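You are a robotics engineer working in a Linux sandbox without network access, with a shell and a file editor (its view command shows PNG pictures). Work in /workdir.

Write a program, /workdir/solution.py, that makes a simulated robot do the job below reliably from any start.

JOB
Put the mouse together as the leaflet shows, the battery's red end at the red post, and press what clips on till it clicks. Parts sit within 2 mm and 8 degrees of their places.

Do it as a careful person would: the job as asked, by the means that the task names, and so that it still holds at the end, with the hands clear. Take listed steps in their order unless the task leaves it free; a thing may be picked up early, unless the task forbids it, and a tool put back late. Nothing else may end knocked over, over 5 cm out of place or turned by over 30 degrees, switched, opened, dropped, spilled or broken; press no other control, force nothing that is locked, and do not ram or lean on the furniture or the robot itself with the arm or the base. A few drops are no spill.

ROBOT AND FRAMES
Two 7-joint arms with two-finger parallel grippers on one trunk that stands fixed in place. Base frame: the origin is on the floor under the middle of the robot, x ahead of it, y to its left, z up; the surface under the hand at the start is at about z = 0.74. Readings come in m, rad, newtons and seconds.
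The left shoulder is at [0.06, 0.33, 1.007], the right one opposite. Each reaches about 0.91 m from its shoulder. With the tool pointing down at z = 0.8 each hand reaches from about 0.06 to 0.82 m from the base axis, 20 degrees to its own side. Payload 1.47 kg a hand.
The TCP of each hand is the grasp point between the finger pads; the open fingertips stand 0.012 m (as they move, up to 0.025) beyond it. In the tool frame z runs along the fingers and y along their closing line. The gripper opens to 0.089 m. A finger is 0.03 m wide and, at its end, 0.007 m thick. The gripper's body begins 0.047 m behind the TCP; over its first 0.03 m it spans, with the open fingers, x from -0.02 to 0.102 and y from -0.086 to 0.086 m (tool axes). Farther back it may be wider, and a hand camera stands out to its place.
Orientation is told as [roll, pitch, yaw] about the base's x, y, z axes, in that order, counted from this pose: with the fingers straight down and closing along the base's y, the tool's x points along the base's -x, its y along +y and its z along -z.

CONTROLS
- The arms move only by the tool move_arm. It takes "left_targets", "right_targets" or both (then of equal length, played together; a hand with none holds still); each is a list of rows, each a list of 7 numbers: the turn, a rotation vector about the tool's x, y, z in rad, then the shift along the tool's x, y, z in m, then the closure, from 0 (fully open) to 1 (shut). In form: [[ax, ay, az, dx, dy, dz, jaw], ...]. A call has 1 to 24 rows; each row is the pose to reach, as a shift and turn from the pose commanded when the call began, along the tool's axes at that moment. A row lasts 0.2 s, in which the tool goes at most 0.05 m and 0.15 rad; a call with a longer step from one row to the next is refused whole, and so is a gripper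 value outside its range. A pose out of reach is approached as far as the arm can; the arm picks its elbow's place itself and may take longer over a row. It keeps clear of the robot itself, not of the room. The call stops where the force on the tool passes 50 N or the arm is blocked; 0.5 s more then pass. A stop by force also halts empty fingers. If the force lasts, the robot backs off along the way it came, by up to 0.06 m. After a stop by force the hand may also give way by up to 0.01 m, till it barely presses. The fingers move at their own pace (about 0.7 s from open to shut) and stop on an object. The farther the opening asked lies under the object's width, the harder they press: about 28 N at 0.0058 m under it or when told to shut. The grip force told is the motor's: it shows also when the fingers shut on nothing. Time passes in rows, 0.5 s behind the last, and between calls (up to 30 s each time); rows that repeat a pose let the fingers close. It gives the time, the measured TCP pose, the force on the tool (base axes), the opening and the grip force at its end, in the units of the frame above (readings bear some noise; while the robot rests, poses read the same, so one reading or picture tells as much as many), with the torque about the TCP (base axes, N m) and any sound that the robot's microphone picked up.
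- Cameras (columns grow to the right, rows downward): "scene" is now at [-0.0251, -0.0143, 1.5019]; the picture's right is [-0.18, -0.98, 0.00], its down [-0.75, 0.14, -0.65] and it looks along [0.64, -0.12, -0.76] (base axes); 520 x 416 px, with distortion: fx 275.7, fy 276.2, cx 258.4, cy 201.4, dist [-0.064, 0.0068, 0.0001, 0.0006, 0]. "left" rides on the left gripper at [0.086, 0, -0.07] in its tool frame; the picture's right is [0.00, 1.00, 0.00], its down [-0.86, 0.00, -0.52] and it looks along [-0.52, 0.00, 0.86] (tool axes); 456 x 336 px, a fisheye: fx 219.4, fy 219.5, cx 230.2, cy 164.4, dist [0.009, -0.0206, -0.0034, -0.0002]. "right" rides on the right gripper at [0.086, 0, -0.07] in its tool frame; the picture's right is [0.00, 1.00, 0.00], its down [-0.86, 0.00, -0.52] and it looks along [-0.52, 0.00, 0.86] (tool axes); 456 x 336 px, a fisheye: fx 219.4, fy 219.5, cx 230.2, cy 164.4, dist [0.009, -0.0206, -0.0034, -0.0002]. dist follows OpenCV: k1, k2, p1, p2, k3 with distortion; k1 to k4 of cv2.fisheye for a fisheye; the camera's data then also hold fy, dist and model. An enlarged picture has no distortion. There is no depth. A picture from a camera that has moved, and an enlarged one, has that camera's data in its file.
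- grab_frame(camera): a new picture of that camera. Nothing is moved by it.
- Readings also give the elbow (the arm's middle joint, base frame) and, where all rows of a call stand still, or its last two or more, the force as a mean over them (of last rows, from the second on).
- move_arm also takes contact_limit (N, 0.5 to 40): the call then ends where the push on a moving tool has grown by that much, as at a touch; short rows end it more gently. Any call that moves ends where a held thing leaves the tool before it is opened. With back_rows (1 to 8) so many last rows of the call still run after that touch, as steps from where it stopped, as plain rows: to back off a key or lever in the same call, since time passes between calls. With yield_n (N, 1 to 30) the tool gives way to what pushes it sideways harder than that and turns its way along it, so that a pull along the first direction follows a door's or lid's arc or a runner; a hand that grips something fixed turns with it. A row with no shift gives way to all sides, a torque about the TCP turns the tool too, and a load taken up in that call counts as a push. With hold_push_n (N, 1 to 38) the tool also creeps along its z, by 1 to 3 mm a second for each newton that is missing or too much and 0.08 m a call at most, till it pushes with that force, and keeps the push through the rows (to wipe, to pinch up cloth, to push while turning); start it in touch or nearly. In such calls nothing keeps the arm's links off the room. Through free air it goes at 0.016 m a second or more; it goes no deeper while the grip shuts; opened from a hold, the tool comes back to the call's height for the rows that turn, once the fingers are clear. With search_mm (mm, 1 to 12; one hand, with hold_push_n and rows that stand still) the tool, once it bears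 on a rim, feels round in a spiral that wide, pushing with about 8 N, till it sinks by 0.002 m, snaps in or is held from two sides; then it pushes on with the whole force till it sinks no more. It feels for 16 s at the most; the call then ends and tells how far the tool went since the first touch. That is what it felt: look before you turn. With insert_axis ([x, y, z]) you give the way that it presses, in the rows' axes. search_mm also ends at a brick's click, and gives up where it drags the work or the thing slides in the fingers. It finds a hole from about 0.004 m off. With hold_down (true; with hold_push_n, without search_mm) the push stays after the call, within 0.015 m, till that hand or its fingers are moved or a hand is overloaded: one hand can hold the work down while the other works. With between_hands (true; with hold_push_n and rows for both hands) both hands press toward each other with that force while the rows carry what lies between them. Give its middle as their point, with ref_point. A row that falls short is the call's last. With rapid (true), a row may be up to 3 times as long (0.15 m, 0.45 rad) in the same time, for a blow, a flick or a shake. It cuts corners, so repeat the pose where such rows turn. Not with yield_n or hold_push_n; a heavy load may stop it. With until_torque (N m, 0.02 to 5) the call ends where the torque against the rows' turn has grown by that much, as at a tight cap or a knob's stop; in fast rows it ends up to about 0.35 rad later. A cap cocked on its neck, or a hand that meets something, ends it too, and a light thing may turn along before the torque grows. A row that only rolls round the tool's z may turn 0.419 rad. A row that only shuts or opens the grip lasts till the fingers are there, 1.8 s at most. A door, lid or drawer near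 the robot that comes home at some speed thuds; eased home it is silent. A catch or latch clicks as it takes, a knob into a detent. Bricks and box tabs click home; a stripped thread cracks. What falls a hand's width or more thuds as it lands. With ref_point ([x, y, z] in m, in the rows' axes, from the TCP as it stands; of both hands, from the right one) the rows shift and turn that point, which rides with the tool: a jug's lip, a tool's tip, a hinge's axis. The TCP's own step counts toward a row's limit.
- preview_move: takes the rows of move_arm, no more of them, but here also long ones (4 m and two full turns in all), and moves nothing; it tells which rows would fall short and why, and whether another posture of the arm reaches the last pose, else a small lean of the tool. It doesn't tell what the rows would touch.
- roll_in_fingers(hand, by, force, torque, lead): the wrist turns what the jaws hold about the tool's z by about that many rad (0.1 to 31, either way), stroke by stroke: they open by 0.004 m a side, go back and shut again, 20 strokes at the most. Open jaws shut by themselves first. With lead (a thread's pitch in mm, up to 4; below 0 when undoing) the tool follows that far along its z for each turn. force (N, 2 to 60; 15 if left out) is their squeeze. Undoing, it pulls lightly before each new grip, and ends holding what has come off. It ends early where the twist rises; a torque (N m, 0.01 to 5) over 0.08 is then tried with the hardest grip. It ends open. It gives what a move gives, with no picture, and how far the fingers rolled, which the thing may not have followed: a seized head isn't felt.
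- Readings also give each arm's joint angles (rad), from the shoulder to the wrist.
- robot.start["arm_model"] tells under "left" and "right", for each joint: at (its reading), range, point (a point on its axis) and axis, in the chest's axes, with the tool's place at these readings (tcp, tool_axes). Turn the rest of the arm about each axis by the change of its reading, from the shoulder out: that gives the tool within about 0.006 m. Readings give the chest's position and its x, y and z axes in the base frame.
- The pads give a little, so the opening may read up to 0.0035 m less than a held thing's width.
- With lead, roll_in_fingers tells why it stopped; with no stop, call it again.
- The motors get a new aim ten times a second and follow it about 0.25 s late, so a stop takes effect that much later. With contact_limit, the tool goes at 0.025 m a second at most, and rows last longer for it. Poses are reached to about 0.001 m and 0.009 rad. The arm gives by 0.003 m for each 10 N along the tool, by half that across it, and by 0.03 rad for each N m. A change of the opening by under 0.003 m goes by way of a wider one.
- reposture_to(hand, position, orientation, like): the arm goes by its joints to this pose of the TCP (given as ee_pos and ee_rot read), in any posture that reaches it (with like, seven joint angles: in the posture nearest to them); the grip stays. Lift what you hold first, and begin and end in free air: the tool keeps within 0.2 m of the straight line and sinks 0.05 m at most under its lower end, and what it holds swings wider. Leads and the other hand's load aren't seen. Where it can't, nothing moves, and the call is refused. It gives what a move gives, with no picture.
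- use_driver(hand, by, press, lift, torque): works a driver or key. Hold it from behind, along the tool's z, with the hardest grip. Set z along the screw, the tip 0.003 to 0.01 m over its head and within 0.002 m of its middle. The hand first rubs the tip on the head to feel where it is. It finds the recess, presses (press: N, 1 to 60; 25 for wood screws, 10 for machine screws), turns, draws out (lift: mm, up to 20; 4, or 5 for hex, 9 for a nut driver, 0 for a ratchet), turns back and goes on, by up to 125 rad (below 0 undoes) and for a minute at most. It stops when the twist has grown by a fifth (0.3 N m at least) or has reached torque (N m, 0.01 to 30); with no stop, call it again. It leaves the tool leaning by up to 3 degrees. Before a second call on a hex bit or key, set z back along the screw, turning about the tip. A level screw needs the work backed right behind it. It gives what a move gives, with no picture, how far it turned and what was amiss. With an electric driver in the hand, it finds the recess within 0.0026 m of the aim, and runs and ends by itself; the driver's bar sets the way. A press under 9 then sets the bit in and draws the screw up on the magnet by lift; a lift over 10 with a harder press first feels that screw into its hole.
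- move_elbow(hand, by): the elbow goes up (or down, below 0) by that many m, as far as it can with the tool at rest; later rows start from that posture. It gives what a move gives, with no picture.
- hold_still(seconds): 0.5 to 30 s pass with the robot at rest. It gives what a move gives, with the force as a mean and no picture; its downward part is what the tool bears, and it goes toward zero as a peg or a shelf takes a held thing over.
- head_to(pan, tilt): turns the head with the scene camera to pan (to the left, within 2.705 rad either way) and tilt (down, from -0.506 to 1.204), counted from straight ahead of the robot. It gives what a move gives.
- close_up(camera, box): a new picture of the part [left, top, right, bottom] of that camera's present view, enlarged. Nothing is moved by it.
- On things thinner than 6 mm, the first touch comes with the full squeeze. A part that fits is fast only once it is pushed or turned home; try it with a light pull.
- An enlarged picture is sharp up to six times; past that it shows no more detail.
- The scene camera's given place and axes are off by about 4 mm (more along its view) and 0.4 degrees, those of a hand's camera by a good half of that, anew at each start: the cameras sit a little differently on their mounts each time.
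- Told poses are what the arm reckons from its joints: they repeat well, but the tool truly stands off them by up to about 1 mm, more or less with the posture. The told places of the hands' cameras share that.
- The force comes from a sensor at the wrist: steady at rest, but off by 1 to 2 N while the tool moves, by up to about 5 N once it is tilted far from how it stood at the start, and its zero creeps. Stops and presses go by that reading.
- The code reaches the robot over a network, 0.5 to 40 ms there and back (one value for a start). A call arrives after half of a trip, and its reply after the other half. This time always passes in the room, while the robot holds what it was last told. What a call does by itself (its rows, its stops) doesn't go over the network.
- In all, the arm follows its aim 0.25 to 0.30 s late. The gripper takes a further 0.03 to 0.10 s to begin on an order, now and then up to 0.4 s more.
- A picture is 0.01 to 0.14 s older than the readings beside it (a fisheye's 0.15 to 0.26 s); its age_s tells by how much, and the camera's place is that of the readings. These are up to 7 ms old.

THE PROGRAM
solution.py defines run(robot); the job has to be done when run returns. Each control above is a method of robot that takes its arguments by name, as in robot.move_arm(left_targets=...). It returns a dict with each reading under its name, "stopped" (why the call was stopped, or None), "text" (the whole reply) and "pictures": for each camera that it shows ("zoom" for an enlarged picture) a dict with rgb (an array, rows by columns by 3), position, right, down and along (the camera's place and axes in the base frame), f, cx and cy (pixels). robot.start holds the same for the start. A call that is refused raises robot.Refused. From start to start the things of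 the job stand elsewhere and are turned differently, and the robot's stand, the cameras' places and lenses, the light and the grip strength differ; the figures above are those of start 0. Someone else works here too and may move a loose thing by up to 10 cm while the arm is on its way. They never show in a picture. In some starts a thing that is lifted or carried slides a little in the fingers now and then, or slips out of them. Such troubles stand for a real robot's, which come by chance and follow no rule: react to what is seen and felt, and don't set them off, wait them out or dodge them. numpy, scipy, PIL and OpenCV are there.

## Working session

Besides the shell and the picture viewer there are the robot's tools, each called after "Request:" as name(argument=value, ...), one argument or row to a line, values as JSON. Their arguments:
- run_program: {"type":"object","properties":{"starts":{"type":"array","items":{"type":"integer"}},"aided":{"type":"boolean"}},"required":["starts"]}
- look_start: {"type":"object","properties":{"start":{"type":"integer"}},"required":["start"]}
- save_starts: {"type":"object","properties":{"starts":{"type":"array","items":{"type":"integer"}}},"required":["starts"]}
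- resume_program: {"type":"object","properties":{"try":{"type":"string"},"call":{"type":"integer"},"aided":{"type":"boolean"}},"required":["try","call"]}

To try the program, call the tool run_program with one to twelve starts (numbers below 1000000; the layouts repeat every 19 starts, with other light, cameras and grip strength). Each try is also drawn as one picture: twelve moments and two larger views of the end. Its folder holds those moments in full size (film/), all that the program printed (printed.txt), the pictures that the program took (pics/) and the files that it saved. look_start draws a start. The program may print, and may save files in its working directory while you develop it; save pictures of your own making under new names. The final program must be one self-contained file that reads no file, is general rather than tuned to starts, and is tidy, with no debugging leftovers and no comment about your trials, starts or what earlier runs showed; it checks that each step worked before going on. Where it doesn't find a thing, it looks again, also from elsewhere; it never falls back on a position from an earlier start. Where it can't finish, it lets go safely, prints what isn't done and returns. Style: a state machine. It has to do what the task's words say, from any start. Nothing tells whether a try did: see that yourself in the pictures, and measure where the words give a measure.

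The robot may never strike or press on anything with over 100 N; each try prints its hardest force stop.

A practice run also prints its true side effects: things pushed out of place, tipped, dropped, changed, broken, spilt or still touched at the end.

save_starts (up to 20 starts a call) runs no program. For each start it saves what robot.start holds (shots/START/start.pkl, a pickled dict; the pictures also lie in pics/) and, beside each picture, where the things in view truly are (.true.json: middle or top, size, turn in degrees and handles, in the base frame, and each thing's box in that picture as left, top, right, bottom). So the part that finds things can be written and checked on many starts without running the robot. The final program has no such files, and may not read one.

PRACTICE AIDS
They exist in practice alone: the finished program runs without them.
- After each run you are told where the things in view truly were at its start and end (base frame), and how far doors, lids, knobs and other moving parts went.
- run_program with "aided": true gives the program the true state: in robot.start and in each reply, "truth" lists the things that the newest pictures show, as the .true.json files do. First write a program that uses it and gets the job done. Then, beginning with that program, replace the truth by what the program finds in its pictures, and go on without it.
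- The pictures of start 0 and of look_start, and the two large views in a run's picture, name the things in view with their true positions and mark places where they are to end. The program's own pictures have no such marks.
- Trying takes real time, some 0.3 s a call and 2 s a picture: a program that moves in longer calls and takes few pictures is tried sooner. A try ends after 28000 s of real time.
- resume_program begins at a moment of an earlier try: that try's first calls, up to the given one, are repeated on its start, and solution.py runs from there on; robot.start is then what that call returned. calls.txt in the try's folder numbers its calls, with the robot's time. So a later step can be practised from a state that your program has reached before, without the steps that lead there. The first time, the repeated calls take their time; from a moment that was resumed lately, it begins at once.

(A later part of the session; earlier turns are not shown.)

```bash
cd /workdir && cat src/d_vision.py
```

```text
# ---------------------------------------------------------------- pictures

MAT_COLOUR = np.array([96., 125., 103.])
COARSE_RADIUS, COARSE_REACH = 20, 14

Trace = collections.namedtuple('Trace', 'points pixels normals offsets strengths shares')
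Guess = collections.namedtuple('Guess', 'pose score')


def mat_pixels(rgb):
    red, green, blue = rgb.astype('f4').transpose(2, 0, 1)
    return (green > 1.12 * red) & (green > 1.12 * blue) & (green < 1.55 * red) & (green > 30)


def blurred(image, sigma):
    return cv2.GaussianBlur(image, (0, 0), sigma)


def sampled(image, pixels):
    """The image's values at an array (rows by columns by 2) of pixels."""
    pixels = pixels.astype('f4')
    return cv2.remap(image, pixels[..., 0], pixels[..., 1], cv2.INTER_LINEAR, borderMode=cv2.BORDER_REPLICATE)


def sixteenths(directions):
    return np.round(np.arctan2(directions[:, 1], directions[:, 0]) * 8 / np.pi).astype(int) % 16


def credit(edge):
    """What a point of an outline adds to the score of a pose, by the strength of the edge there."""
    return 1 - 2 * np.exp(-edge / 0.4)


def fitting(inside, outside):
    """By how much the paint on its two sides strengthens or weakens a rim."""
    return 0.45 + inside * (1.05 - 0.55 * outside) - 0.2 * outside


def shares(pixels, normals):
    """Weights by which edges that run too close together in the picture count as one."""
    if len(pixels) < 2:
        return np.ones(len(pixels))
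    a, b = cKDTree(pixels).query_pairs(3.5, output_type='ndarray').T
    overlap = (1 - np.linalg.norm(pixels[a] - pixels[b], axis=1) / 4) * 1.5 * (normals[a] * normals[b]).sum(1) ** 2
    return 1 / (1 + np.bincount(np.r_[a, b], np.r_[overlap, overlap], len(pixels)))


def visible(points, eye, screens):
    """Which points lie behind none of the screens, given as (mesh, pose)."""
    shown, rays = np.ones(len(points), bool), unit(points - eye)
    for mesh, pose in screens:
        middle = apply(pose, mesh.centre) - eye
        near = shown & (middle @ middle - (rays @ middle) ** 2 < mesh.radius ** 2)
        if near.any():
            shown[near] = ~mesh.hides(apply(inverse(pose), points[near]), apply(inverse(pose), eye), 0.8)
    return shown


class View:
    """A picture without distortion, with the pose of its camera and what of the robot is in its way."""

    def __init__(self, rgb, focal, centre, pose, screens=()):
        self.rgb, self.focal, self.centre, self.pose, self.screens = rgb, focal, np.array(centre), pose, list(screens)
        self.colours = blurred(rgb, 0.8)
        self.image = 22 * np.sqrt(self.colours + 15)
        self.size = np.array(rgb.shape[1::-1])
        self.grain = 0.5 + 0.5 * np.median(np.linalg.norm(self.image[::4, 2::4] - self.image[::4, :-2:4], axis=2))
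        self.paints, self.telling = {}, np.ones(rgb.shape[:2], 'f4')

    @property
    def eye(self):
        return self.pose[:3, 3]

    def pixels(self, points):
        seen = (points - self.eye) @ self.pose[:3, :3]
        return self.centre + self.focal * seen[..., :2] / np.maximum(seen[..., 2:], 1)

    def on_level(self, pixels, height):
        """Where the rays through the pixels come to a height."""
        rays = ((pixels - self.centre) / self.focal) @ self.pose[:3, :2].T + self.pose[:3, 2]
        return self.eye + rays * (height - self.eye[2]) / np.minimum(rays[..., 2:], -1e-3)

    def scale(self, point):
        """Pixels to the millimetre at a point."""
        return self.focal / max((point - self.eye) @ self.pose[:3, 2], 1)

    def within(self, pixels, border=3):
        return ((pixels > border) & (pixels < self.size - 1 - border)).all(-1)

    def cropped(self, pixel, zoom, half):
        image = blurred(self.rgb, 0.4 / zoom) if zoom < 0.8 else self.rgb
        grid = (np.mgrid[:2 * half + 1, :2 * half + 1].T - half) / zoom + pixel
        crop = View(sampled(image, grid), self.focal * zoom, (self.centre - pixel) * zoom + half, self.pose)
        crop.telling = sampled(self.telling, grid)
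        return crop

    def discount(self, mesh, pose):
        """Marks the edges of a piece of furniture, which tell nothing of a part."""
        points = apply(pose, mesh.outline(apply(inverse(pose), self.eye), 2 / self.focal)[0])
        for point in points[self.within(self.pixels(points))]:
            cv2.circle(self.telling, np.round(self.pixels(point)).astype(int), int(3 + self.scale(point)), 0.3, -1)

    def paint(self, name):
        """How well each pixel matches a paint, from 0 to 1."""
        if name not in self.paints:
            red, green, blue = np.log(self.colours + 8).transpose(2, 0, 1)
            tones = red - green, blue - green, np.maximum(np.maximum(red, green), blue) - np.log(MAT_COLOUR[1] + 8)
            excess = sum((np.maximum(np.maximum(low - tone, tone - high), 0) / (0.02 + 0.15 * (high - low))) ** 2
                         for tone, (low, high) in zip(tones, PAINTS[name]))
            self.paints[name] = np.exp(-excess).astype('f4')
        return self.paints[name]

    def strength(self, gradient):
        """A gradient as the strength of an edge, from 0 to 1."""
        above = np.maximum(gradient - self.grain, 0)
        return above / (above + 5)

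    def gradients(self):
        """The squared gradient as a vector of twice its angle, in which the colours add up."""
        across, down = cv2.Sobel(self.image, -1, 1, 0) / 8, cv2.Sobel(self.image, -1, 0, 1) / 8
        return (across ** 2 - down ** 2).sum(2), 2 * (across * down).sum(2)

    def edge_maps(self):
        """The strength of the edges across each of eight directions."""
        straight, slanted = self.gradients()
        squares = (straight * np.cos(a) + slanted * np.sin(a) for a in np.arange(8) * np.pi / 4)
        return np.array([blurred(self.strength(np.sqrt(np.maximum(square, 0))), 1.1) for square in squares], 'f4')

    def project(self, pose, points, tangents):
        """Pixels of edge points, and the edges' normals in the picture (outward on a rim)."""
        pixels = self.pixels(apply(pose, points))
        along = unit(self.pixels(apply(pose, points + 0.01 * tangents)) - pixels)
        return pixels, np.c_[-along[:, 1], along[:, 0]]

    def shows(self, points, screens):
        return self.within(self.pixels(points)) & visible(points, self.eye, [*screens, *self.screens])

    def trace(self, mesh, pose, screens, reach, names=()):
        """Follows the mesh's visible edges in the picture, up to so many pixels to either side."""
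        points, tangents, paints = mesh.outline(apply(inverse(pose), self.eye), 4 / self.focal)
        shown = self.shows(apply(pose, points), screens)
        if not shown.any():
            return None
        pixels, normals = self.project(pose, points[shown], tangents[shown])
        steps = np.arange(-reach - 2, reach + 3)
        lines = pixels[:, None] + steps[:, None] * normals[:, None]
        profiles = np.mean([sampled(self.image, lines + k * normals[:, None, ::-1] * [-1, 1]) for k in (-1.5, 0, 1.5)], 0)
        slope = np.linalg.norm(profiles[:, 2:] - profiles[:, :-2], axis=2) / 2
        before, here, after = slope[:, :-2], slope[:, 1:-1], slope[:, 2:]
        peaks = (here >= before) & (here > after)
        offsets = steps[2:-2] + peaks * 0.5 * (before - after) / np.minimum(before - 2 * here + after, -1e-6)
        strengths, paints = peaks * self.strength(here), paints[shown]
        side = normals[:, None] * max(2.5, 0.6 * self.scale(apply(pose, mesh.centre)))
        for k, name in enumerate(names):
            factors = fitting(*(sampled(self.paint(name), lines[:, 2:-2] + way * side) for way in (-1, 1)))
            strengths[paints == k] *= factors[paints == k]
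        best = np.arange(len(pixels)), (strengths * np.exp(-2 * (offsets / reach) ** 2)).argmax(1)
        return Trace(apply(pose, points[shown]), pixels, normals, offsets[best], strengths[best],
                     shares(pixels, normals))

    def sensitivity(self, trace):
        """How far each edge point moves along its normal, in pixels, for each millimetre that it moves in space."""
        seen = (trace.points - self.eye) @ self.pose[:3, :3]
        inward = -(trace.normals * seen[:, :2]).sum(1) / seen[:, 2]
        return self.focal / seen[:, 2:] * np.c_[trace.normals, inward] @ self.pose[:3, :3].T


def slide(view, mesh, pose, screens, reach):
    """The shift across the line of sight, up to so many millimetres, that lays the mesh's edges best on the picture's."""
    middle = apply(pose, mesh.centre)
    zoom = min(1., 20 / reach / view.scale(middle))
    crop = view.cropped((view.size - 1) / 2, zoom, int(view.size.max() * zoom / 2))
    points, tangents, _ = mesh.outline(apply(inverse(pose), view.eye), 2 / crop.focal)
    shown = view.shows(apply(pose, points), screens)
    if not shown.any():
        return np.zeros(3)
    pixels, normals = crop.project(pose, points[shown], tangents[shown])
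    steps = int(reach * crop.scale(middle)) + 1
    maps = np.pad(crop.edge_maps(), ((0, 0), (steps + 1, steps + 1), (steps + 1, steps + 1)))
    windows = np.lib.stride_tricks.sliding_window_view(maps, (2 * steps + 1, 2 * steps + 1), (1, 2))
    x, y = np.round(pixels).astype(int).T + 1
    scores = np.tensordot(shares(2 * pixels, normals), windows[sixteenths(normals) % 8, y, x], 1)
    row, column = divmod(scores.argmax(), 2 * steps + 1)
    return view.pose[:3, :2] @ (np.array([column, row]) - steps) / crop.scale(middle)


def robust_step(rows, offsets, strengths, spreads, drift, width):
    """The change of the unknowns that explains most offsets; each unknown has a spread and has drifted already."""
    change, stiffness = np.zeros(len(spreads)), np.asarray(spreads, float) ** -2
    for widening in (3, 2, 1.4, 1, 1, 1):
        weights = strengths / (1 + ((offsets - rows @ change) / (width * widening)) ** 2) ** 2 / 4
        change = np.linalg.solve(rows.T @ (rows * weights[:, None]) + np.diag(stiffness),
                                 rows.T @ (weights * offsets) - stiffness * drift)
    return change


def fit(mesh, pose, views, play, reaches, screens=(), paints=(), axes=np.eye(3), wobble=0.1):
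    """Moves a pose until the mesh's edges lie on those of the pictures.

    The play tells how far it may shift along the axes and turn about them; each camera may be off by the wobble.
    """
    spreads = np.r_[play, np.full(3 * len(views), wobble)]
    drift = np.zeros(len(spreads))
    for reach in reaches:
        middle, found = apply(pose, mesh.centre), []
        for k, view in enumerate(views):
            own = slice(6 + 3 * k, 9 + 3 * k)
            trace = view.trace(mesh, moved(pose, drift[own]), screens, reach, paints)
            if trace is not None:
                rows = np.zeros((len(trace.points), len(spreads)))
                rows[:, own] = view.sensitivity(trace)
                rows[:, :6] = np.c_[rows[:, own] @ axes, np.cross(trace.points - middle, rows[:, own]) @ axes]
                found.append((rows, trace.offsets, trace.strengths * trace.shares))
        if not found:
            break
        change = robust_step(*map(np.concatenate, zip(*found)), spreads, drift, 0.3 * reach)
        pose, drift = moved(twisted(pose, axes @ change[3:6], middle), axes @ change[:3]), drift + change
    return pose


def judge(kind, pose, views, screens=()):
    """How well the pictures bear a pose out: 2 and more for a part in plain view, below 0 where it is not."""
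    score = 0.
    for view in views:
        trace = view.trace(kind.mesh, pose, screens, 3, kind.paints)
        if trace is None:
            continue
        scale = view.scale(apply(pose, kind.mesh.centre))
        edges = trace.strengths * np.exp(-0.5 * (trace.offsets / max(0.9, 0.25 * scale)) ** 2)
        edges *= sampled(view.telling, trace.pixels[None])[0]
        score += credit(edges) @ trace.shares * 4 / scale / kind.mesh.radius
        for point, normal, name in kind.marks:
            spot = apply(pose, [point])
            if (view.eye - spot[0]) @ pose[:3, :3] @ normal >= 0 and view.shows(spot, screens)[0]:
                score += 2 * sampled(view.paint(name), view.pixels(spot)[None])[0, 0] - 1
    return Guess(pose, score / len(views))


def attitudes(kind, downs):
    """The ways in which a part may be turned while one of these directions points down."""
    found = []
    for down in downs:
        level = rot(turn_between(down, -EZ))
        found += [rot(EZ * yaw * 12 * DEG) @ level for yaw in range(30 // kind.folds_about(down))]
    return found


def hot_spots(kind, view, scale, mask, count):
    """Pixels where a part's paint stands out or meets with edges of more than one direction."""
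    size = 0.45 * kind.mesh.radius * scale
    shrink = min(1., 3 / size)

    def soft(image, sigma=size):
        return blurred(cv2.resize(image * mask, None, fx=shrink, fy=shrink, interpolation=cv2.INTER_AREA), sigma * shrink)

    straight, slanted = view.gradients()
    square = np.hypot(straight, slanted) + 1e-6
    edges = view.strength(np.sqrt(square)) * view.telling
    corners = np.maximum(soft(edges) - np.hypot(soft(edges * straight / square), soft(edges * slanted / square)), 0)
    paint = np.max([view.paint(name) for name in kind.paints], 0)
    own = np.max([view.paint(name) for name in kind.paints if name != 'black'], 0)
    spots = []
    for heat in ((soft(own) - 0.7 * soft(own, 3 * size)) * corners ** 0.2, soft(paint) * corners ** 0.7):
        rows, columns = np.nonzero((heat == cv2.dilate(heat, np.ones((5, 5)))) & (heat > 0.005))
        order = np.argsort(-heat[rows, columns])[:count]
        spots += [spot for spot in (np.c_[columns, rows][order] + 0.5) / shrink - 0.5
                  if all(np.linalg.norm(spot - other) > 0.6 * size for other in spots)]
    return spots


def match(kind, view, pixel, floor, turns):
    """Slides the part's outline over the picture round a pixel: (score, attitude, pixel of its middle), best first."""
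    mesh = kind.mesh
    zoom = COARSE_RADIUS / mesh.radius / view.scale(view.on_level(pixel, floor + mesh.radius / 2))
    half = 2 * COARSE_RADIUS + COARSE_REACH
    crop = view.cropped(pixel, zoom, half)
    edges = np.tile(1.15 * crop.edge_maps() * crop.telling, (2, 1, 1))
    grid = np.mgrid[:2 * half + 1, :2 * half + 1].T
    sides = [2.5 * np.array([np.cos(a), np.sin(a)]) for a in np.arange(16) * np.pi / 8]
    rims = [edges * [fitting(sampled(paint, grid - side), sampled(paint, grid + side)) for side in sides]
            for paint in map(crop.paint, kind.paints)]
    width = 2 * COARSE_REACH + 1
    windows = np.lib.stride_tricks.sliding_window_view(credit(np.array([edges, *rims])), (width, width), (2, 3))
    found = []
    for attitude in turns:
        middle = view.on_level(pixel, floor - ((mesh.hull - mesh.centre) @ attitude[2]).min())
        pose = frame(attitude, middle - attitude @ mesh.centre)
        points, tangents, paints = mesh.sketch((view.eye - pose[:3, 3]) @ attitude)
        pixels, normals = crop.project(pose, points, tangents)
        x, y = np.clip(np.round(pixels).astype(int) - COARSE_REACH, 0, 2 * (half - COARSE_REACH)).T
        scores = np.tensordot(shares(2 * pixels, normals), windows[(paints + 1) % (len(rims) + 1), sixteenths(normals), y, x], 1)
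        row, column = divmod(scores.argmax(), width)
        found.append((scores[row, column] / 10, attitude, pixel + (np.array([column, row]) - COARSE_REACH) / zoom))
    return sorted(found, key=lambda entry: -entry[0])
```

```bash
cd /workdir && cat src/e_world.py
```

```text
# ---------------------------------------------------------------- the table and what lies on it

TABLE = 740.
ROAM = 150.  # how far from the mat a part is looked for


class Thing:
    """A part or a fixture; the pose of a part is None while it is not known where it is."""

    def __init__(self, kind, pose=None):
        self.kind, self.pose = kind, pose

    @property
    def middle(self):
        return apply(self.pose, self.kind.mesh.centre)


def inside(points, box, grown=0.):
    x, y = points[..., 0], points[..., 1]
    return (x > box[0] - grown) & (x < box[1] + grown) & (y > box[2] - grown) & (y < box[3] + grown)


class World:
    """What is known of the table.  The station is the frame of the mouse, with its origin on the mat."""

    def __init__(self, station, leaflet):
        self.station, self.leaflet = station, leaflet
        self.base = Thing(BASE, station)
        self.fixtures = [self.base] + [Thing(kind, station @ pose) for kind, pose in STANDS]
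        self.parts = []
        baskets = [block(*box, -MAT_HEIGHT, BASKET_HEIGHT) for box in BASKETS]
        shirts = [block(*np.add(box, (25, -25, 25, -25)), BASKET_HEIGHT, SHIRT_HEIGHT) for box in BASKETS]
        self.furniture = Mesh(baskets + shirts)
        self.furniture_cloud = np.vstack([self.furniture.cloud(6), PROJECT_BOARD.cloud(100),
                                          apply(leaflet @ LEAFLET_LEAN, LEAFLET.cloud(5))])

    def things(self, but=None):
        return [thing for thing in self.fixtures + self.parts if thing is not but and thing.pose is not None]

    def screens(self, but=None):
        furniture = [(PROJECT_BOARD, self.station), (self.furniture, self.station), (LEAFLET, self.leaflet_pose)]
        return furniture + [(thing.kind.mesh, thing.pose) for thing in self.things(but)]

    @property
    def leaflet_pose(self):
        return self.station @ self.leaflet @ LEAFLET_LEAN

    def obstacles(self, about, but=None, fine=0., far=400.):
        """Points on the things and the furniture round a place; within the fine distance they lie close together."""
        clouds = [apply(self.station, self.furniture_cloud)]
        for thing in self.things(but):
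            clouds.append(apply(thing.pose, thing.kind.sparse))
            if np.linalg.norm(thing.middle - about) < fine + thing.kind.mesh.radius:
                points = apply(thing.pose, thing.kind.cloud)
                clouds.append(points[np.linalg.norm(points - about, axis=1) < fine])
        points = np.vstack(clouds)
        return points[np.linalg.norm(points - about, axis=1) < far]

    def room(self, pose, boxes, points):
        """How far some boxes, given in the frame of a pose, stay from the points and from the furniture under them."""
        corners = apply(pose, corners_of(boxes))
        least = (corners[:, 2] - self.ground(corners)).min()
        local = apply(inverse(pose), points[points[:, 2] > corners[:, 2].min() - least])
        local = local[((local > boxes[:, 0].min(0) - least) & (local < boxes[:, 1].max(0) + least)).all(1)]
        for low, high in boxes:
            least = min(least, np.linalg.norm(np.maximum(np.maximum(low - local, local - high), 0), axis=1).min(initial=least))
        return least

    def correct(self, change):
        self.station = change @ self.station
        for thing in self.things():
            thing.pose = change @ thing.pose

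    def floor(self, points):
        """The height of the mat or the table under the points."""
        return self.station[2, 3] - MAT_HEIGHT * ~inside(apply(inverse(self.station), points), MAT)

    def ground(self, points):
        """The height of the furniture under the points: mat, table, baskets and leaflet."""
        local = apply(inverse(self.station), points)
        height = -MAT_HEIGHT * ~inside(local, MAT)
        for basket in BASKETS:
            height = np.where(inside(local, basket, -25), SHIRT_HEIGHT, np.where(inside(local, basket), BASKET_HEIGHT, height))
        local = apply(inverse(self.leaflet), local)
        slope = np.minimum(local[..., 1] * np.tan(LEAFLET_SLOPE), LEAFLET_LENGTH * np.sin(LEAFLET_SLOPE)) - MAT_HEIGHT + 3
        behind = inside(local, (-LEAFLET_WIDTH / 2, LEAFLET_WIDTH / 2, 0, LEAFLET_LENGTH))
        return self.station[2, 3] + np.where(behind, slope, height)

    def gap_under(self, kind, pose):
        points = apply(pose, kind.sparse)
        return (points[:, 2] - self.floor(points)).min()

    def laid(self, kind, view, pixel, attitude):
        """The poses in which a part, seen at a pixel, rests on the mat or the table."""
        height = self.station[2, 3] - ((kind.mesh.hull - kind.mesh.centre) @ attitude[2]).min()
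        poses = [frame(attitude, view.on_level(pixel, height - lower) - attitude @ kind.mesh.centre)
                 for lower in np.arange(MAT_HEIGHT + 1)]
        gaps = np.abs([self.gap_under(kind, pose) for pose in poses])
        return [pose for pose, gap in zip(poses, gaps) if gap < gaps.min() + 0.1]

    def clashes(self, part, pose):
        """Whether a part at this pose would be well inside of the furniture or of another thing."""
        points = apply(pose, part.kind.sparse)
        if (self.ground(points) > points[:, 2] + 4).mean() > 0.2:
            return True
        for thing in self.things(part):
            if np.linalg.norm(thing.middle - points.mean(0)) < thing.kind.mesh.radius + part.kind.mesh.radius:
                if (thing.kind.depth(apply(inverse(thing.pose), points)) > -1).mean() > 0.5:
                    return True
        return False

    def open_ground(self, view, part):
        """A mask of where a picture shows the mat or the table round it, and none of the other things."""
        pixels = np.mgrid[:view.size[0]:4, :view.size[1]:4].T + 1.5
        level = self.station[2, 3]
        free = inside(apply(inverse(self.station), view.on_level(pixels, level)), MAT, ROAM)
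        for height in (0, BASKET_HEIGHT - 1):
            free &= self.ground(view.on_level(pixels, level + height)) < level + max(height, 25)
        mask = cv2.resize(free.astype('f4'), tuple(view.size), interpolation=cv2.INTER_NEAREST)
        for thing in self.things(part):
            if view.within(view.pixels(thing.middle), -200):
                outline = cv2.convexHull(view.pixels(apply(thing.pose, thing.kind.mesh.hull)).astype('i4'))
                cv2.polylines(cv2.fillPoly(mask, [outline], 0), [outline], True, 0, 3)
        return mask

    def guesses(self, part, views, pixels, downs, keep=8):
        """Poses of a part that is seen near one of these pixels of the first view, the likeliest first."""
        kind, view, screens = part.kind, views[0], self.screens(part)
        turns = attitudes(kind, downs)
        found = sorted((entry for pixel in pixels for entry in match(
            kind, view, pixel, self.floor(view.on_level(pixel, self.station[2, 3])), turns)[:8 * keep]), key=lambda e: -e[0])
        poses = []
        for _, attitude, pixel in found:
            if len(poses) < keep:
                poses += [pose for pose in self.laid(kind, view, pixel, attitude)
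                          if not any(kind.alike(pose, other) for other in poses) and not self.clashes(part, pose)]
        return ranked(self.refined(kind, pose, views, screens) for pose in poses)

    def polished(self, part, views, guesses):
        """The guesses with those that come of nudging the best one or turning it by quarter turns."""
        kind, screens, view = part.kind, self.screens(part), views[0]
        for variants in (quarter_turns, nudges, nudges):
            best, poses = guesses[0], []
            for pose in variants(kind, best.pose):
                if len(views) == 1:
                    middle = apply(pose, kind.mesh.centre)
                    pose = min(self.laid(kind, view, view.pixels(middle), pose[:3, :3]),
                               key=lambda laid: np.linalg.norm(laid[:3, 3] - pose[:3, 3]))
                poses.append(pose)
            guesses = ranked([*guesses, *(self.refined(kind, pose, views, screens) for pose in poses)])
            if variants is nudges and guesses[0].score < best.score + 0.2:
                break
        return guesses

    @staticmethod
    def refined(kind, pose, views, screens):
        blur = kind.mesh.radius * views[0].scale(apply(pose, kind.mesh.centre)) / COARSE_RADIUS
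        reaches = [int(max(3, k * blur)) for k in (4, 3, 2, 1, 0)]
        play = (3, 3, 0.5 if len(views) == 1 else 3, 0.1, 0.1, 0.3)
        return judge(kind, fit(kind.mesh, pose, views, play, reaches, screens, kind.paints), views, screens)


def ranked(guesses):
    return sorted(guesses, key=lambda guess: -guess.score)


def quarter_turns(kind, pose):
    """The other poses in which a part fills nearly the same box."""
    size, poses = np.ptp(kind.mesh.hull, axis=0), [pose]
    for matrix in Rotation.create_group('O').as_matrix():
        other = pose @ twisted(np.eye(4), rotvec(matrix), kind.mesh.centre)
        if np.abs(np.log(np.abs(matrix) @ size / size)).max() < 0.5 and not any(kind.alike(other, known) for known in poses):
            poses.append(other)
    return poses[1:]


def nudges(kind, pose):
    size, middle = np.ptp(kind.mesh.hull, axis=0), apply(pose, kind.mesh.centre)
    return [other for k, axis in enumerate(pose[:3, :3].T) for way in (1, -1)
            for other in (moved(pose, way * axis * (1 + size[k] / 6)), twisted(pose, way * axis * 0.3, middle))]


def board_in(view):
    """The station as the outline of the green mat tells it, or None."""
    mask = cv2.morphologyEx(mat_pixels(view.rgb).astype('u1'), cv2.MORPH_OPEN, np.ones((3, 3)))
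    contours = cv2.findContours(mask, cv2.RETR_EXTERNAL, cv2.CHAIN_APPROX_NONE)[0]
    for contour in sorted(contours, key=cv2.contourArea, reverse=True)[:3]:
        rim = view.on_level(contour[:, 0], TABLE + MAT_HEIGHT)
        middle, (length, width), angle = cv2.minAreaRect(rim[:, :2].astype('f4'))
        if length < width:
            length, width, angle = width, length, angle + 90
        if abs(length - MAT[1] + MAT[0]) < 40 and abs(width - MAT[3] + MAT[2]) < 40:
            stations = [shift(*middle, TABLE + MAT_HEIGHT) @ turn(EZ, (angle + way) * DEG) @ shift(y=-(MAT[2] + MAT[3]) / 2)
                        for way in (0, 180)]
            dark = [sampled(view.paint('black'), view.pixels(apply(station, BASE.sparse))[None]).mean() for station in stations]
            filled = cv2.fillPoly(np.zeros_like(view.rgb), [cv2.convexHull(contour)], (99, 99, 99))
            station = fit(Mesh([block(*MAT, -0.5, 0)]), stations[np.argmax(dark)], [View(filled, view.focal, view.centre, view.pose)],
                          play=(20, 20, 20, 0.01, 0.01, 0.05), reaches=(16, 10, 5), wobble=0.01)
            return fit(STATION, station, [view], play=(5, 5, 5, 0.01, 0.01, 0.01), reaches=(4, 4, 3, 3), wobble=0.01)
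    return None


def leaflet_in(view, station):
    """Where the foot of the leaflet stands, in the station's frame."""
    maps = view.edge_maps()
    places = np.array(list(itertools.product(np.arange(-220, 220, 2.), np.arange(MAT[3], 230, 1.5), [0])))
    best = -1, None
    for yaw in np.arange(-8, 8.1, 0.7) * DEG:
        pose = station @ shift(y=160) @ turn(EZ, yaw) @ LEAFLET_LEAN
        points, tangents, _ = LEAFLET.outline(apply(inverse(pose), view.eye), 30 / view.focal)
        points, tangents = points[points[:, 1] < 70], tangents[points[:, 1] < 70]
        normals = view.project(pose, points, tangents)[1]
        pixels = view.pixels(apply(pose, points) + (places[:, None] - [0, 160, 0]) @ station[:3, :3].T)
        x, y = np.clip(np.round(pixels).astype(int), 0, view.size - 1).transpose(2, 0, 1)
        scores = (maps[sixteenths(normals) % 8, y, x] * view.within(pixels)).sum(1)
        if scores.max() > best[0]:
            best = scores.max(), shift(*places[scores.argmax()]) @ turn(EZ, yaw)
    return best[1]
```

```bash
cd /workdir && cat src/f_looking.py
```

```text
# ---------------------------------------------------------------- getting about and looking

CRUISE = 110.  # height of the TCP over the mat between two places
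PARKING = (370., 400., 1000.)
SHARPEST = 1316.  # focal length beyond which an enlarged picture of a hand camera shows no more


class Pilot:
    """Moves the hands through free air, one at a time."""

    def __init__(self, rig):
        self.rig, self.world, self.out = rig, None, None

    def parking(self, arm):
        return arm.posed(np.multiply(PARKING, (1, arm.sign, 1)), np.zeros(3), -0.6 * arm.sign)

    def start(self):
        """Opens the hands and takes the arms aside, into their natural postures."""
        for arm in self.rig.arms:
            arm.jaw = FULL_OPENING
            arm.go(*arm.way(arm.aim, self.parking(arm), arm.spin))
            self.straighten(arm)

    def straighten(self, arm):
        natural = arm.solve(arm.aim)[0][0]
        if np.abs(natural - arm.reading('joint angles')).max() > 0.25:
            self.rig.call('reposture_to', hand=arm.side, position=arm.reading('ee_pos').tolist(),
                          orientation=arm.reading('ee_rot').tolist(), like=natural.tolist())
            arm.aim = arm.pose

    def park(self):
        if self.out:
            self.travel(self.out, self.parking(self.out))
            self.straighten(self.out)
            self.out = None

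    def route(self, arm, start, goal, opening, load=()):
        """Poses from one place in free air to another that keep the hand and its load clear of everything, or None."""
        points = self.world.obstacles(self.world.station[:3, 3], far=900)

        def room(pose):
            return self.world.room(pose, np.array([*arm.boxes(pose, opening), *load]), points)

        def lifted(pose, height, back):
            rise = max(self.world.station[2, 3] + height - pose[2, 3], 0)
            return arm.within_reach(moved(pose, rise * EZ + back * unit((arm.shoulder - pose[:3, 3]) * [1, 1, 0])))

        ends = [(pose[:3, 3], room(pose)) for pose in (start, goal)]
        for height, back in ((None, 0), (CRUISE, 0), (CRUISE, 70), (CRUISE + 50, 0), (CRUISE + 50, 140)):
            stops = [start, goal] if height is None else [
                start, lifted(start, height, 0), lifted(start, height, back), lifted(goal, height, back), lifted(goal, height, 0), goal]
            poses = [pose for a, b in zip(stops, stops[1:]) if np.abs(a - b).max() > 1e-6 for pose in arm.way(a, b)]
            poses = [arm.within_reach(pose, 4) for pose in poses[:-1]] + [goal]
            checked = [*poses, *(blend(a, b, 0.5) for a, b in zip([start, *poses], poses))]
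            if all(room(pose) > min(20, *(0.6 * free - 1 + 0.1 * np.linalg.norm(pose[:3, 3] - place) for place, free in ends))
                   for pose in checked) and arm.solve(poses)[1].mean() > 0.85:
                return poses
        return None

    def travel(self, arm, goal, load=(), rest=0):
        if self.out is not arm:
            self.park()
        self.out = arm
        poses = self.route(arm, arm.aim, goal, max(arm.jaw, arm.opening), load)
        if poses is None:
            raise Failure(f'no clear way for the {arm.side} hand')
        arm.go(*poses, rest=rest)


class Eyes:
    """Takes the pictures."""

    def __init__(self, rig, pilot):
        self.rig, self.pilot, self.gains = rig, pilot, {}
        self.scene_fix, self.calibrated = np.eye(4), []

    def enlarged(self, camera, box):
        return self.rig.call('close_up', camera=camera, box=[float(edge) for edge in box])['pictures']['zoom']

    def balanced(self, camera, rgb):
        mat = mat_pixels(rgb)
        if mat.mean() > 0.08:
            self.gains[camera] = MAT_COLOUR / np.median(rgb[mat], axis=0)
        return (rgb * self.gains.get(camera, 1.)).astype('f4')

    def scene_view(self, boxes):
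        """One view made of enlarged pictures of the head's camera."""
        pictures = [self.enlarged('scene', box) for box in boxes]
        focal = min(picture['f'] for picture in pictures)
        spans = [((np.array([[0, 0], p['rgb'].shape[1::-1]]) - [p['cx'], p['cy']]) * focal / p['f']) for p in pictures]
        low, high = np.min(spans, (0, 1)), np.max(spans, (0, 1))
        rgb = np.zeros((*(high - low).astype(int)[::-1], 3), 'u1')
        for picture, span in zip(pictures, spans):
            mapping = np.c_[np.eye(2) * focal / picture['f'], span[0] - low]
            cv2.warpAffine(picture['rgb'], mapping, rgb.shape[1::-1], rgb, cv2.INTER_CUBIC, cv2.BORDER_TRANSPARENT)
        return View(self.balanced('scene', rgb), focal, -low, self.scene_fix @ camera_pose(pictures[0]))

    def head_to(self, pan, tilt):
        self.rig.call('head_to', pan=float(pan), tilt=float(tilt))
        self.rig.call('hold_still', seconds=1.)

    def hand_view(self, arm, point, half):
        """An enlarged picture from a hand at rest, of so many millimetres to each side of a point."""
        camera, lens = arm.pose @ arm.mount, arm.lens
        seen = apply(inverse(camera), point)
        angle = np.arctan2(np.linalg.norm(seen[:2]), seen[2])
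        bent = angle * (1 + sum(k * angle ** (2 * n + 2) for n, k in enumerate(lens['dist'])))
        size = np.array(lens['rgb'].shape[1::-1])
        reach = np.clip(lens['f'] * np.arctan2(half, np.linalg.norm(seen)), size[0] / 2 * lens['f'] / SHARPEST, 150)
        pixel = np.clip([lens['cx'], lens['cy']] + lens['f'] * bent * unit(seen[:2]), reach, size - reach)
        picture = self.enlarged(arm.side, [*(pixel - reach), *(pixel + reach)])
        return View(self.balanced(arm.side, picture['rgb']), picture['f'], (picture['cx'], picture['cy']), camera,
                    [(FINGER, pose) for pose in finger_poses(arm.pose, arm.opening)])

    def viewpoints(self, arm, target, points, but, distance):
        """Poses from which a hand sees a target, each with the share of the points that are in plain view."""
        world, poses = self.pilot.world, []
        outward = np.cross(unit((target - arm.shoulder) * [1, 1, 0]), EZ)
        for heading, lean, aside in itertools.product(np.arange(12) * 30 * DEG, (0, 17, 34), (0, -20)):
            axes = tool_axes(arm.bearing(target) + heading + 15 * DEG, outward * lean * DEG)
            ray = axes @ rot(EY * -aside * DEG) @ MOUNT[:3, 2]
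            if -ray[2] > np.cos(55 * DEG):
                poses.append(frame(axes, target - distance * ray - axes @ MOUNT[:3, 3]))
        obstacles, screens, found = world.obstacles(target), world.screens(but), []
        for pose, reached in zip(poses, arm.solve(poses)[1]):
            if reached and arm.slack(pose) > 8 and world.room(pose, arm.boxes(pose, FULL_OPENING), obstacles) > 15:
                fingers = [(FINGER, finger) for finger in finger_poses(pose, FULL_OPENING)]
                found.append((pose, visible(points, apply(pose, MOUNT[:3, 3]), screens + fingers).mean()))
        return found

    def tour(self, arm, target, points, but, half, distance=175.):
        """Views of a target, one after the other, each from a direction as new as can be had."""
        options, rays = self.viewpoints(arm, target, points, but, distance), []

        def merit(option):
            pose, share = option
            ray, (lean, spin) = unit(target - apply(pose, MOUNT[:3, 3])), arm.attitude(pose)
            novelty = min([1.] + [np.arccos(min(ray @ other, 1)) for other in rays])
            return 3 * share + 3 * novelty - 2 * abs(ray[2] + 0.8) - np.linalg.norm(lean) - 0.15 * abs(spin - arm.spin)

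        while options:
            pose = options.pop(int(np.argmax([merit(option) for option in options])))[0]
            arm.jaw = FULL_OPENING
            self.pilot.travel(arm, pose, rest=5)
            rays.append(unit(target - apply(pose, MOUNT[:3, 3])))
            yield self.hand_view(arm, target, half)

    def calibrate(self, arm):
        """Finds how a hand's camera sits, from views of the base and of its own fingers."""
        world = self.pilot.world
        tour = self.tour(arm, world.base.middle, apply(world.base.pose, BASE.sparse[::9]), world.base, 72)
        views = list(itertools.islice(tour, 4))
        if len(views) < 3:
            raise Failure(f'the {arm.side} hand cannot see the base')
        sights = [(view, BASE.mesh, None) for view in views]
        for opening in (60, 24):
            self.pilot.travel(arm, arm.within_reach(moved(arm.aim, 20 * EZ)))
            arm.set_jaw(opening, rest=5)
            view = self.hand_view(arm, apply(arm.pose, (0, 0, tip_of(opening) - 10)), opening / 2 + 14)
            sights += [(view, FINGER, finger) for finger in finger_poses(arm.pose, arm.opening)]
        base, change = fit_mount(sights, world.base.pose, world.screens(world.base))
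        arm.mount = arm.mount @ change
        if min(judge(BASE, base, [view]).score for view in views) < 0:
            arm.mount = MOUNT
            raise Failure(f'the {arm.side} camera does not show the base as expected')
        if self.calibrated:
            arm.bias = world.base.pose[:3, 3] - base[:3, 3]
            arm.aim = moved(arm.aim, arm.bias)
        else:
            level = frame(rot(turn_between(base[:3, 2], EZ)) @ base[:3, :3], base[:3, 3])
            self.scene_fix = level @ inverse(world.station) @ self.scene_fix
            world.correct(level @ inverse(world.station))
        self.calibrated.append(arm)


def camera_pose(picture):
    axes = np.array([picture['right'], picture['down'], picture['along']]).T
    return frame(Rotation.from_matrix(axes).as_matrix(), 1000 * np.array(picture['position']))


def fit_mount(sights, base, screens):
    """The pose of the base and the change of a camera's mount that fit views of the base and of the fingers."""
    spreads = np.r_[20, 20, 20, 0.002, 0.002, 0.02, 4, 4, 4, 0.01, 0.01, 0.01, np.full(3 * len(sights), 0.15)]
    drift, mount = np.zeros(len(spreads)), np.eye(4)
    drift[12:] = np.ravel([slide(view, mesh, base, (), 14) if pose is None else slide(view, mesh, pose, view.screens, 4)
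                           for view, mesh, pose in sights])
    for reach in (7, 6, 5, 4, 3, 3):
        found = []
        for k, (view, mesh, finger) in enumerate(sights):
            own = slice(12 + 3 * k, 15 + 3 * k)
            trace = view.trace(mesh, moved(base if finger is None else finger, drift[own]), screens if finger is None else (), reach)
            if trace is None:
                continue
            rows = np.zeros((len(trace.points), len(spreads)))
            rows[:, own] = pull = view.sensitivity(trace)
            if finger is None:
                rows[:, :6] = np.c_[pull, np.cross(trace.points - base[:3, 3], pull)]
            rows[:, 6:12] = -np.c_[pull @ view.pose[:3, :3], np.cross(trace.points - view.eye, pull) @ view.pose[:3, :3]]
            found.append((rows, trace.offsets, trace.strengths * trace.shares))
        change = robust_step(*map(np.concatenate, zip(*found)), spreads, drift, 0.3 * reach)
        base, drift = moved(twisted(base, change[3:6], base[:3, 3]), change[:3]), drift + change
        step = frame(rot(change[9:12]), change[6:9])
        mount = mount @ step
        for view in {view for view, _, _ in sights}:
            view.pose = view.pose @ step
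    return base, mount
```

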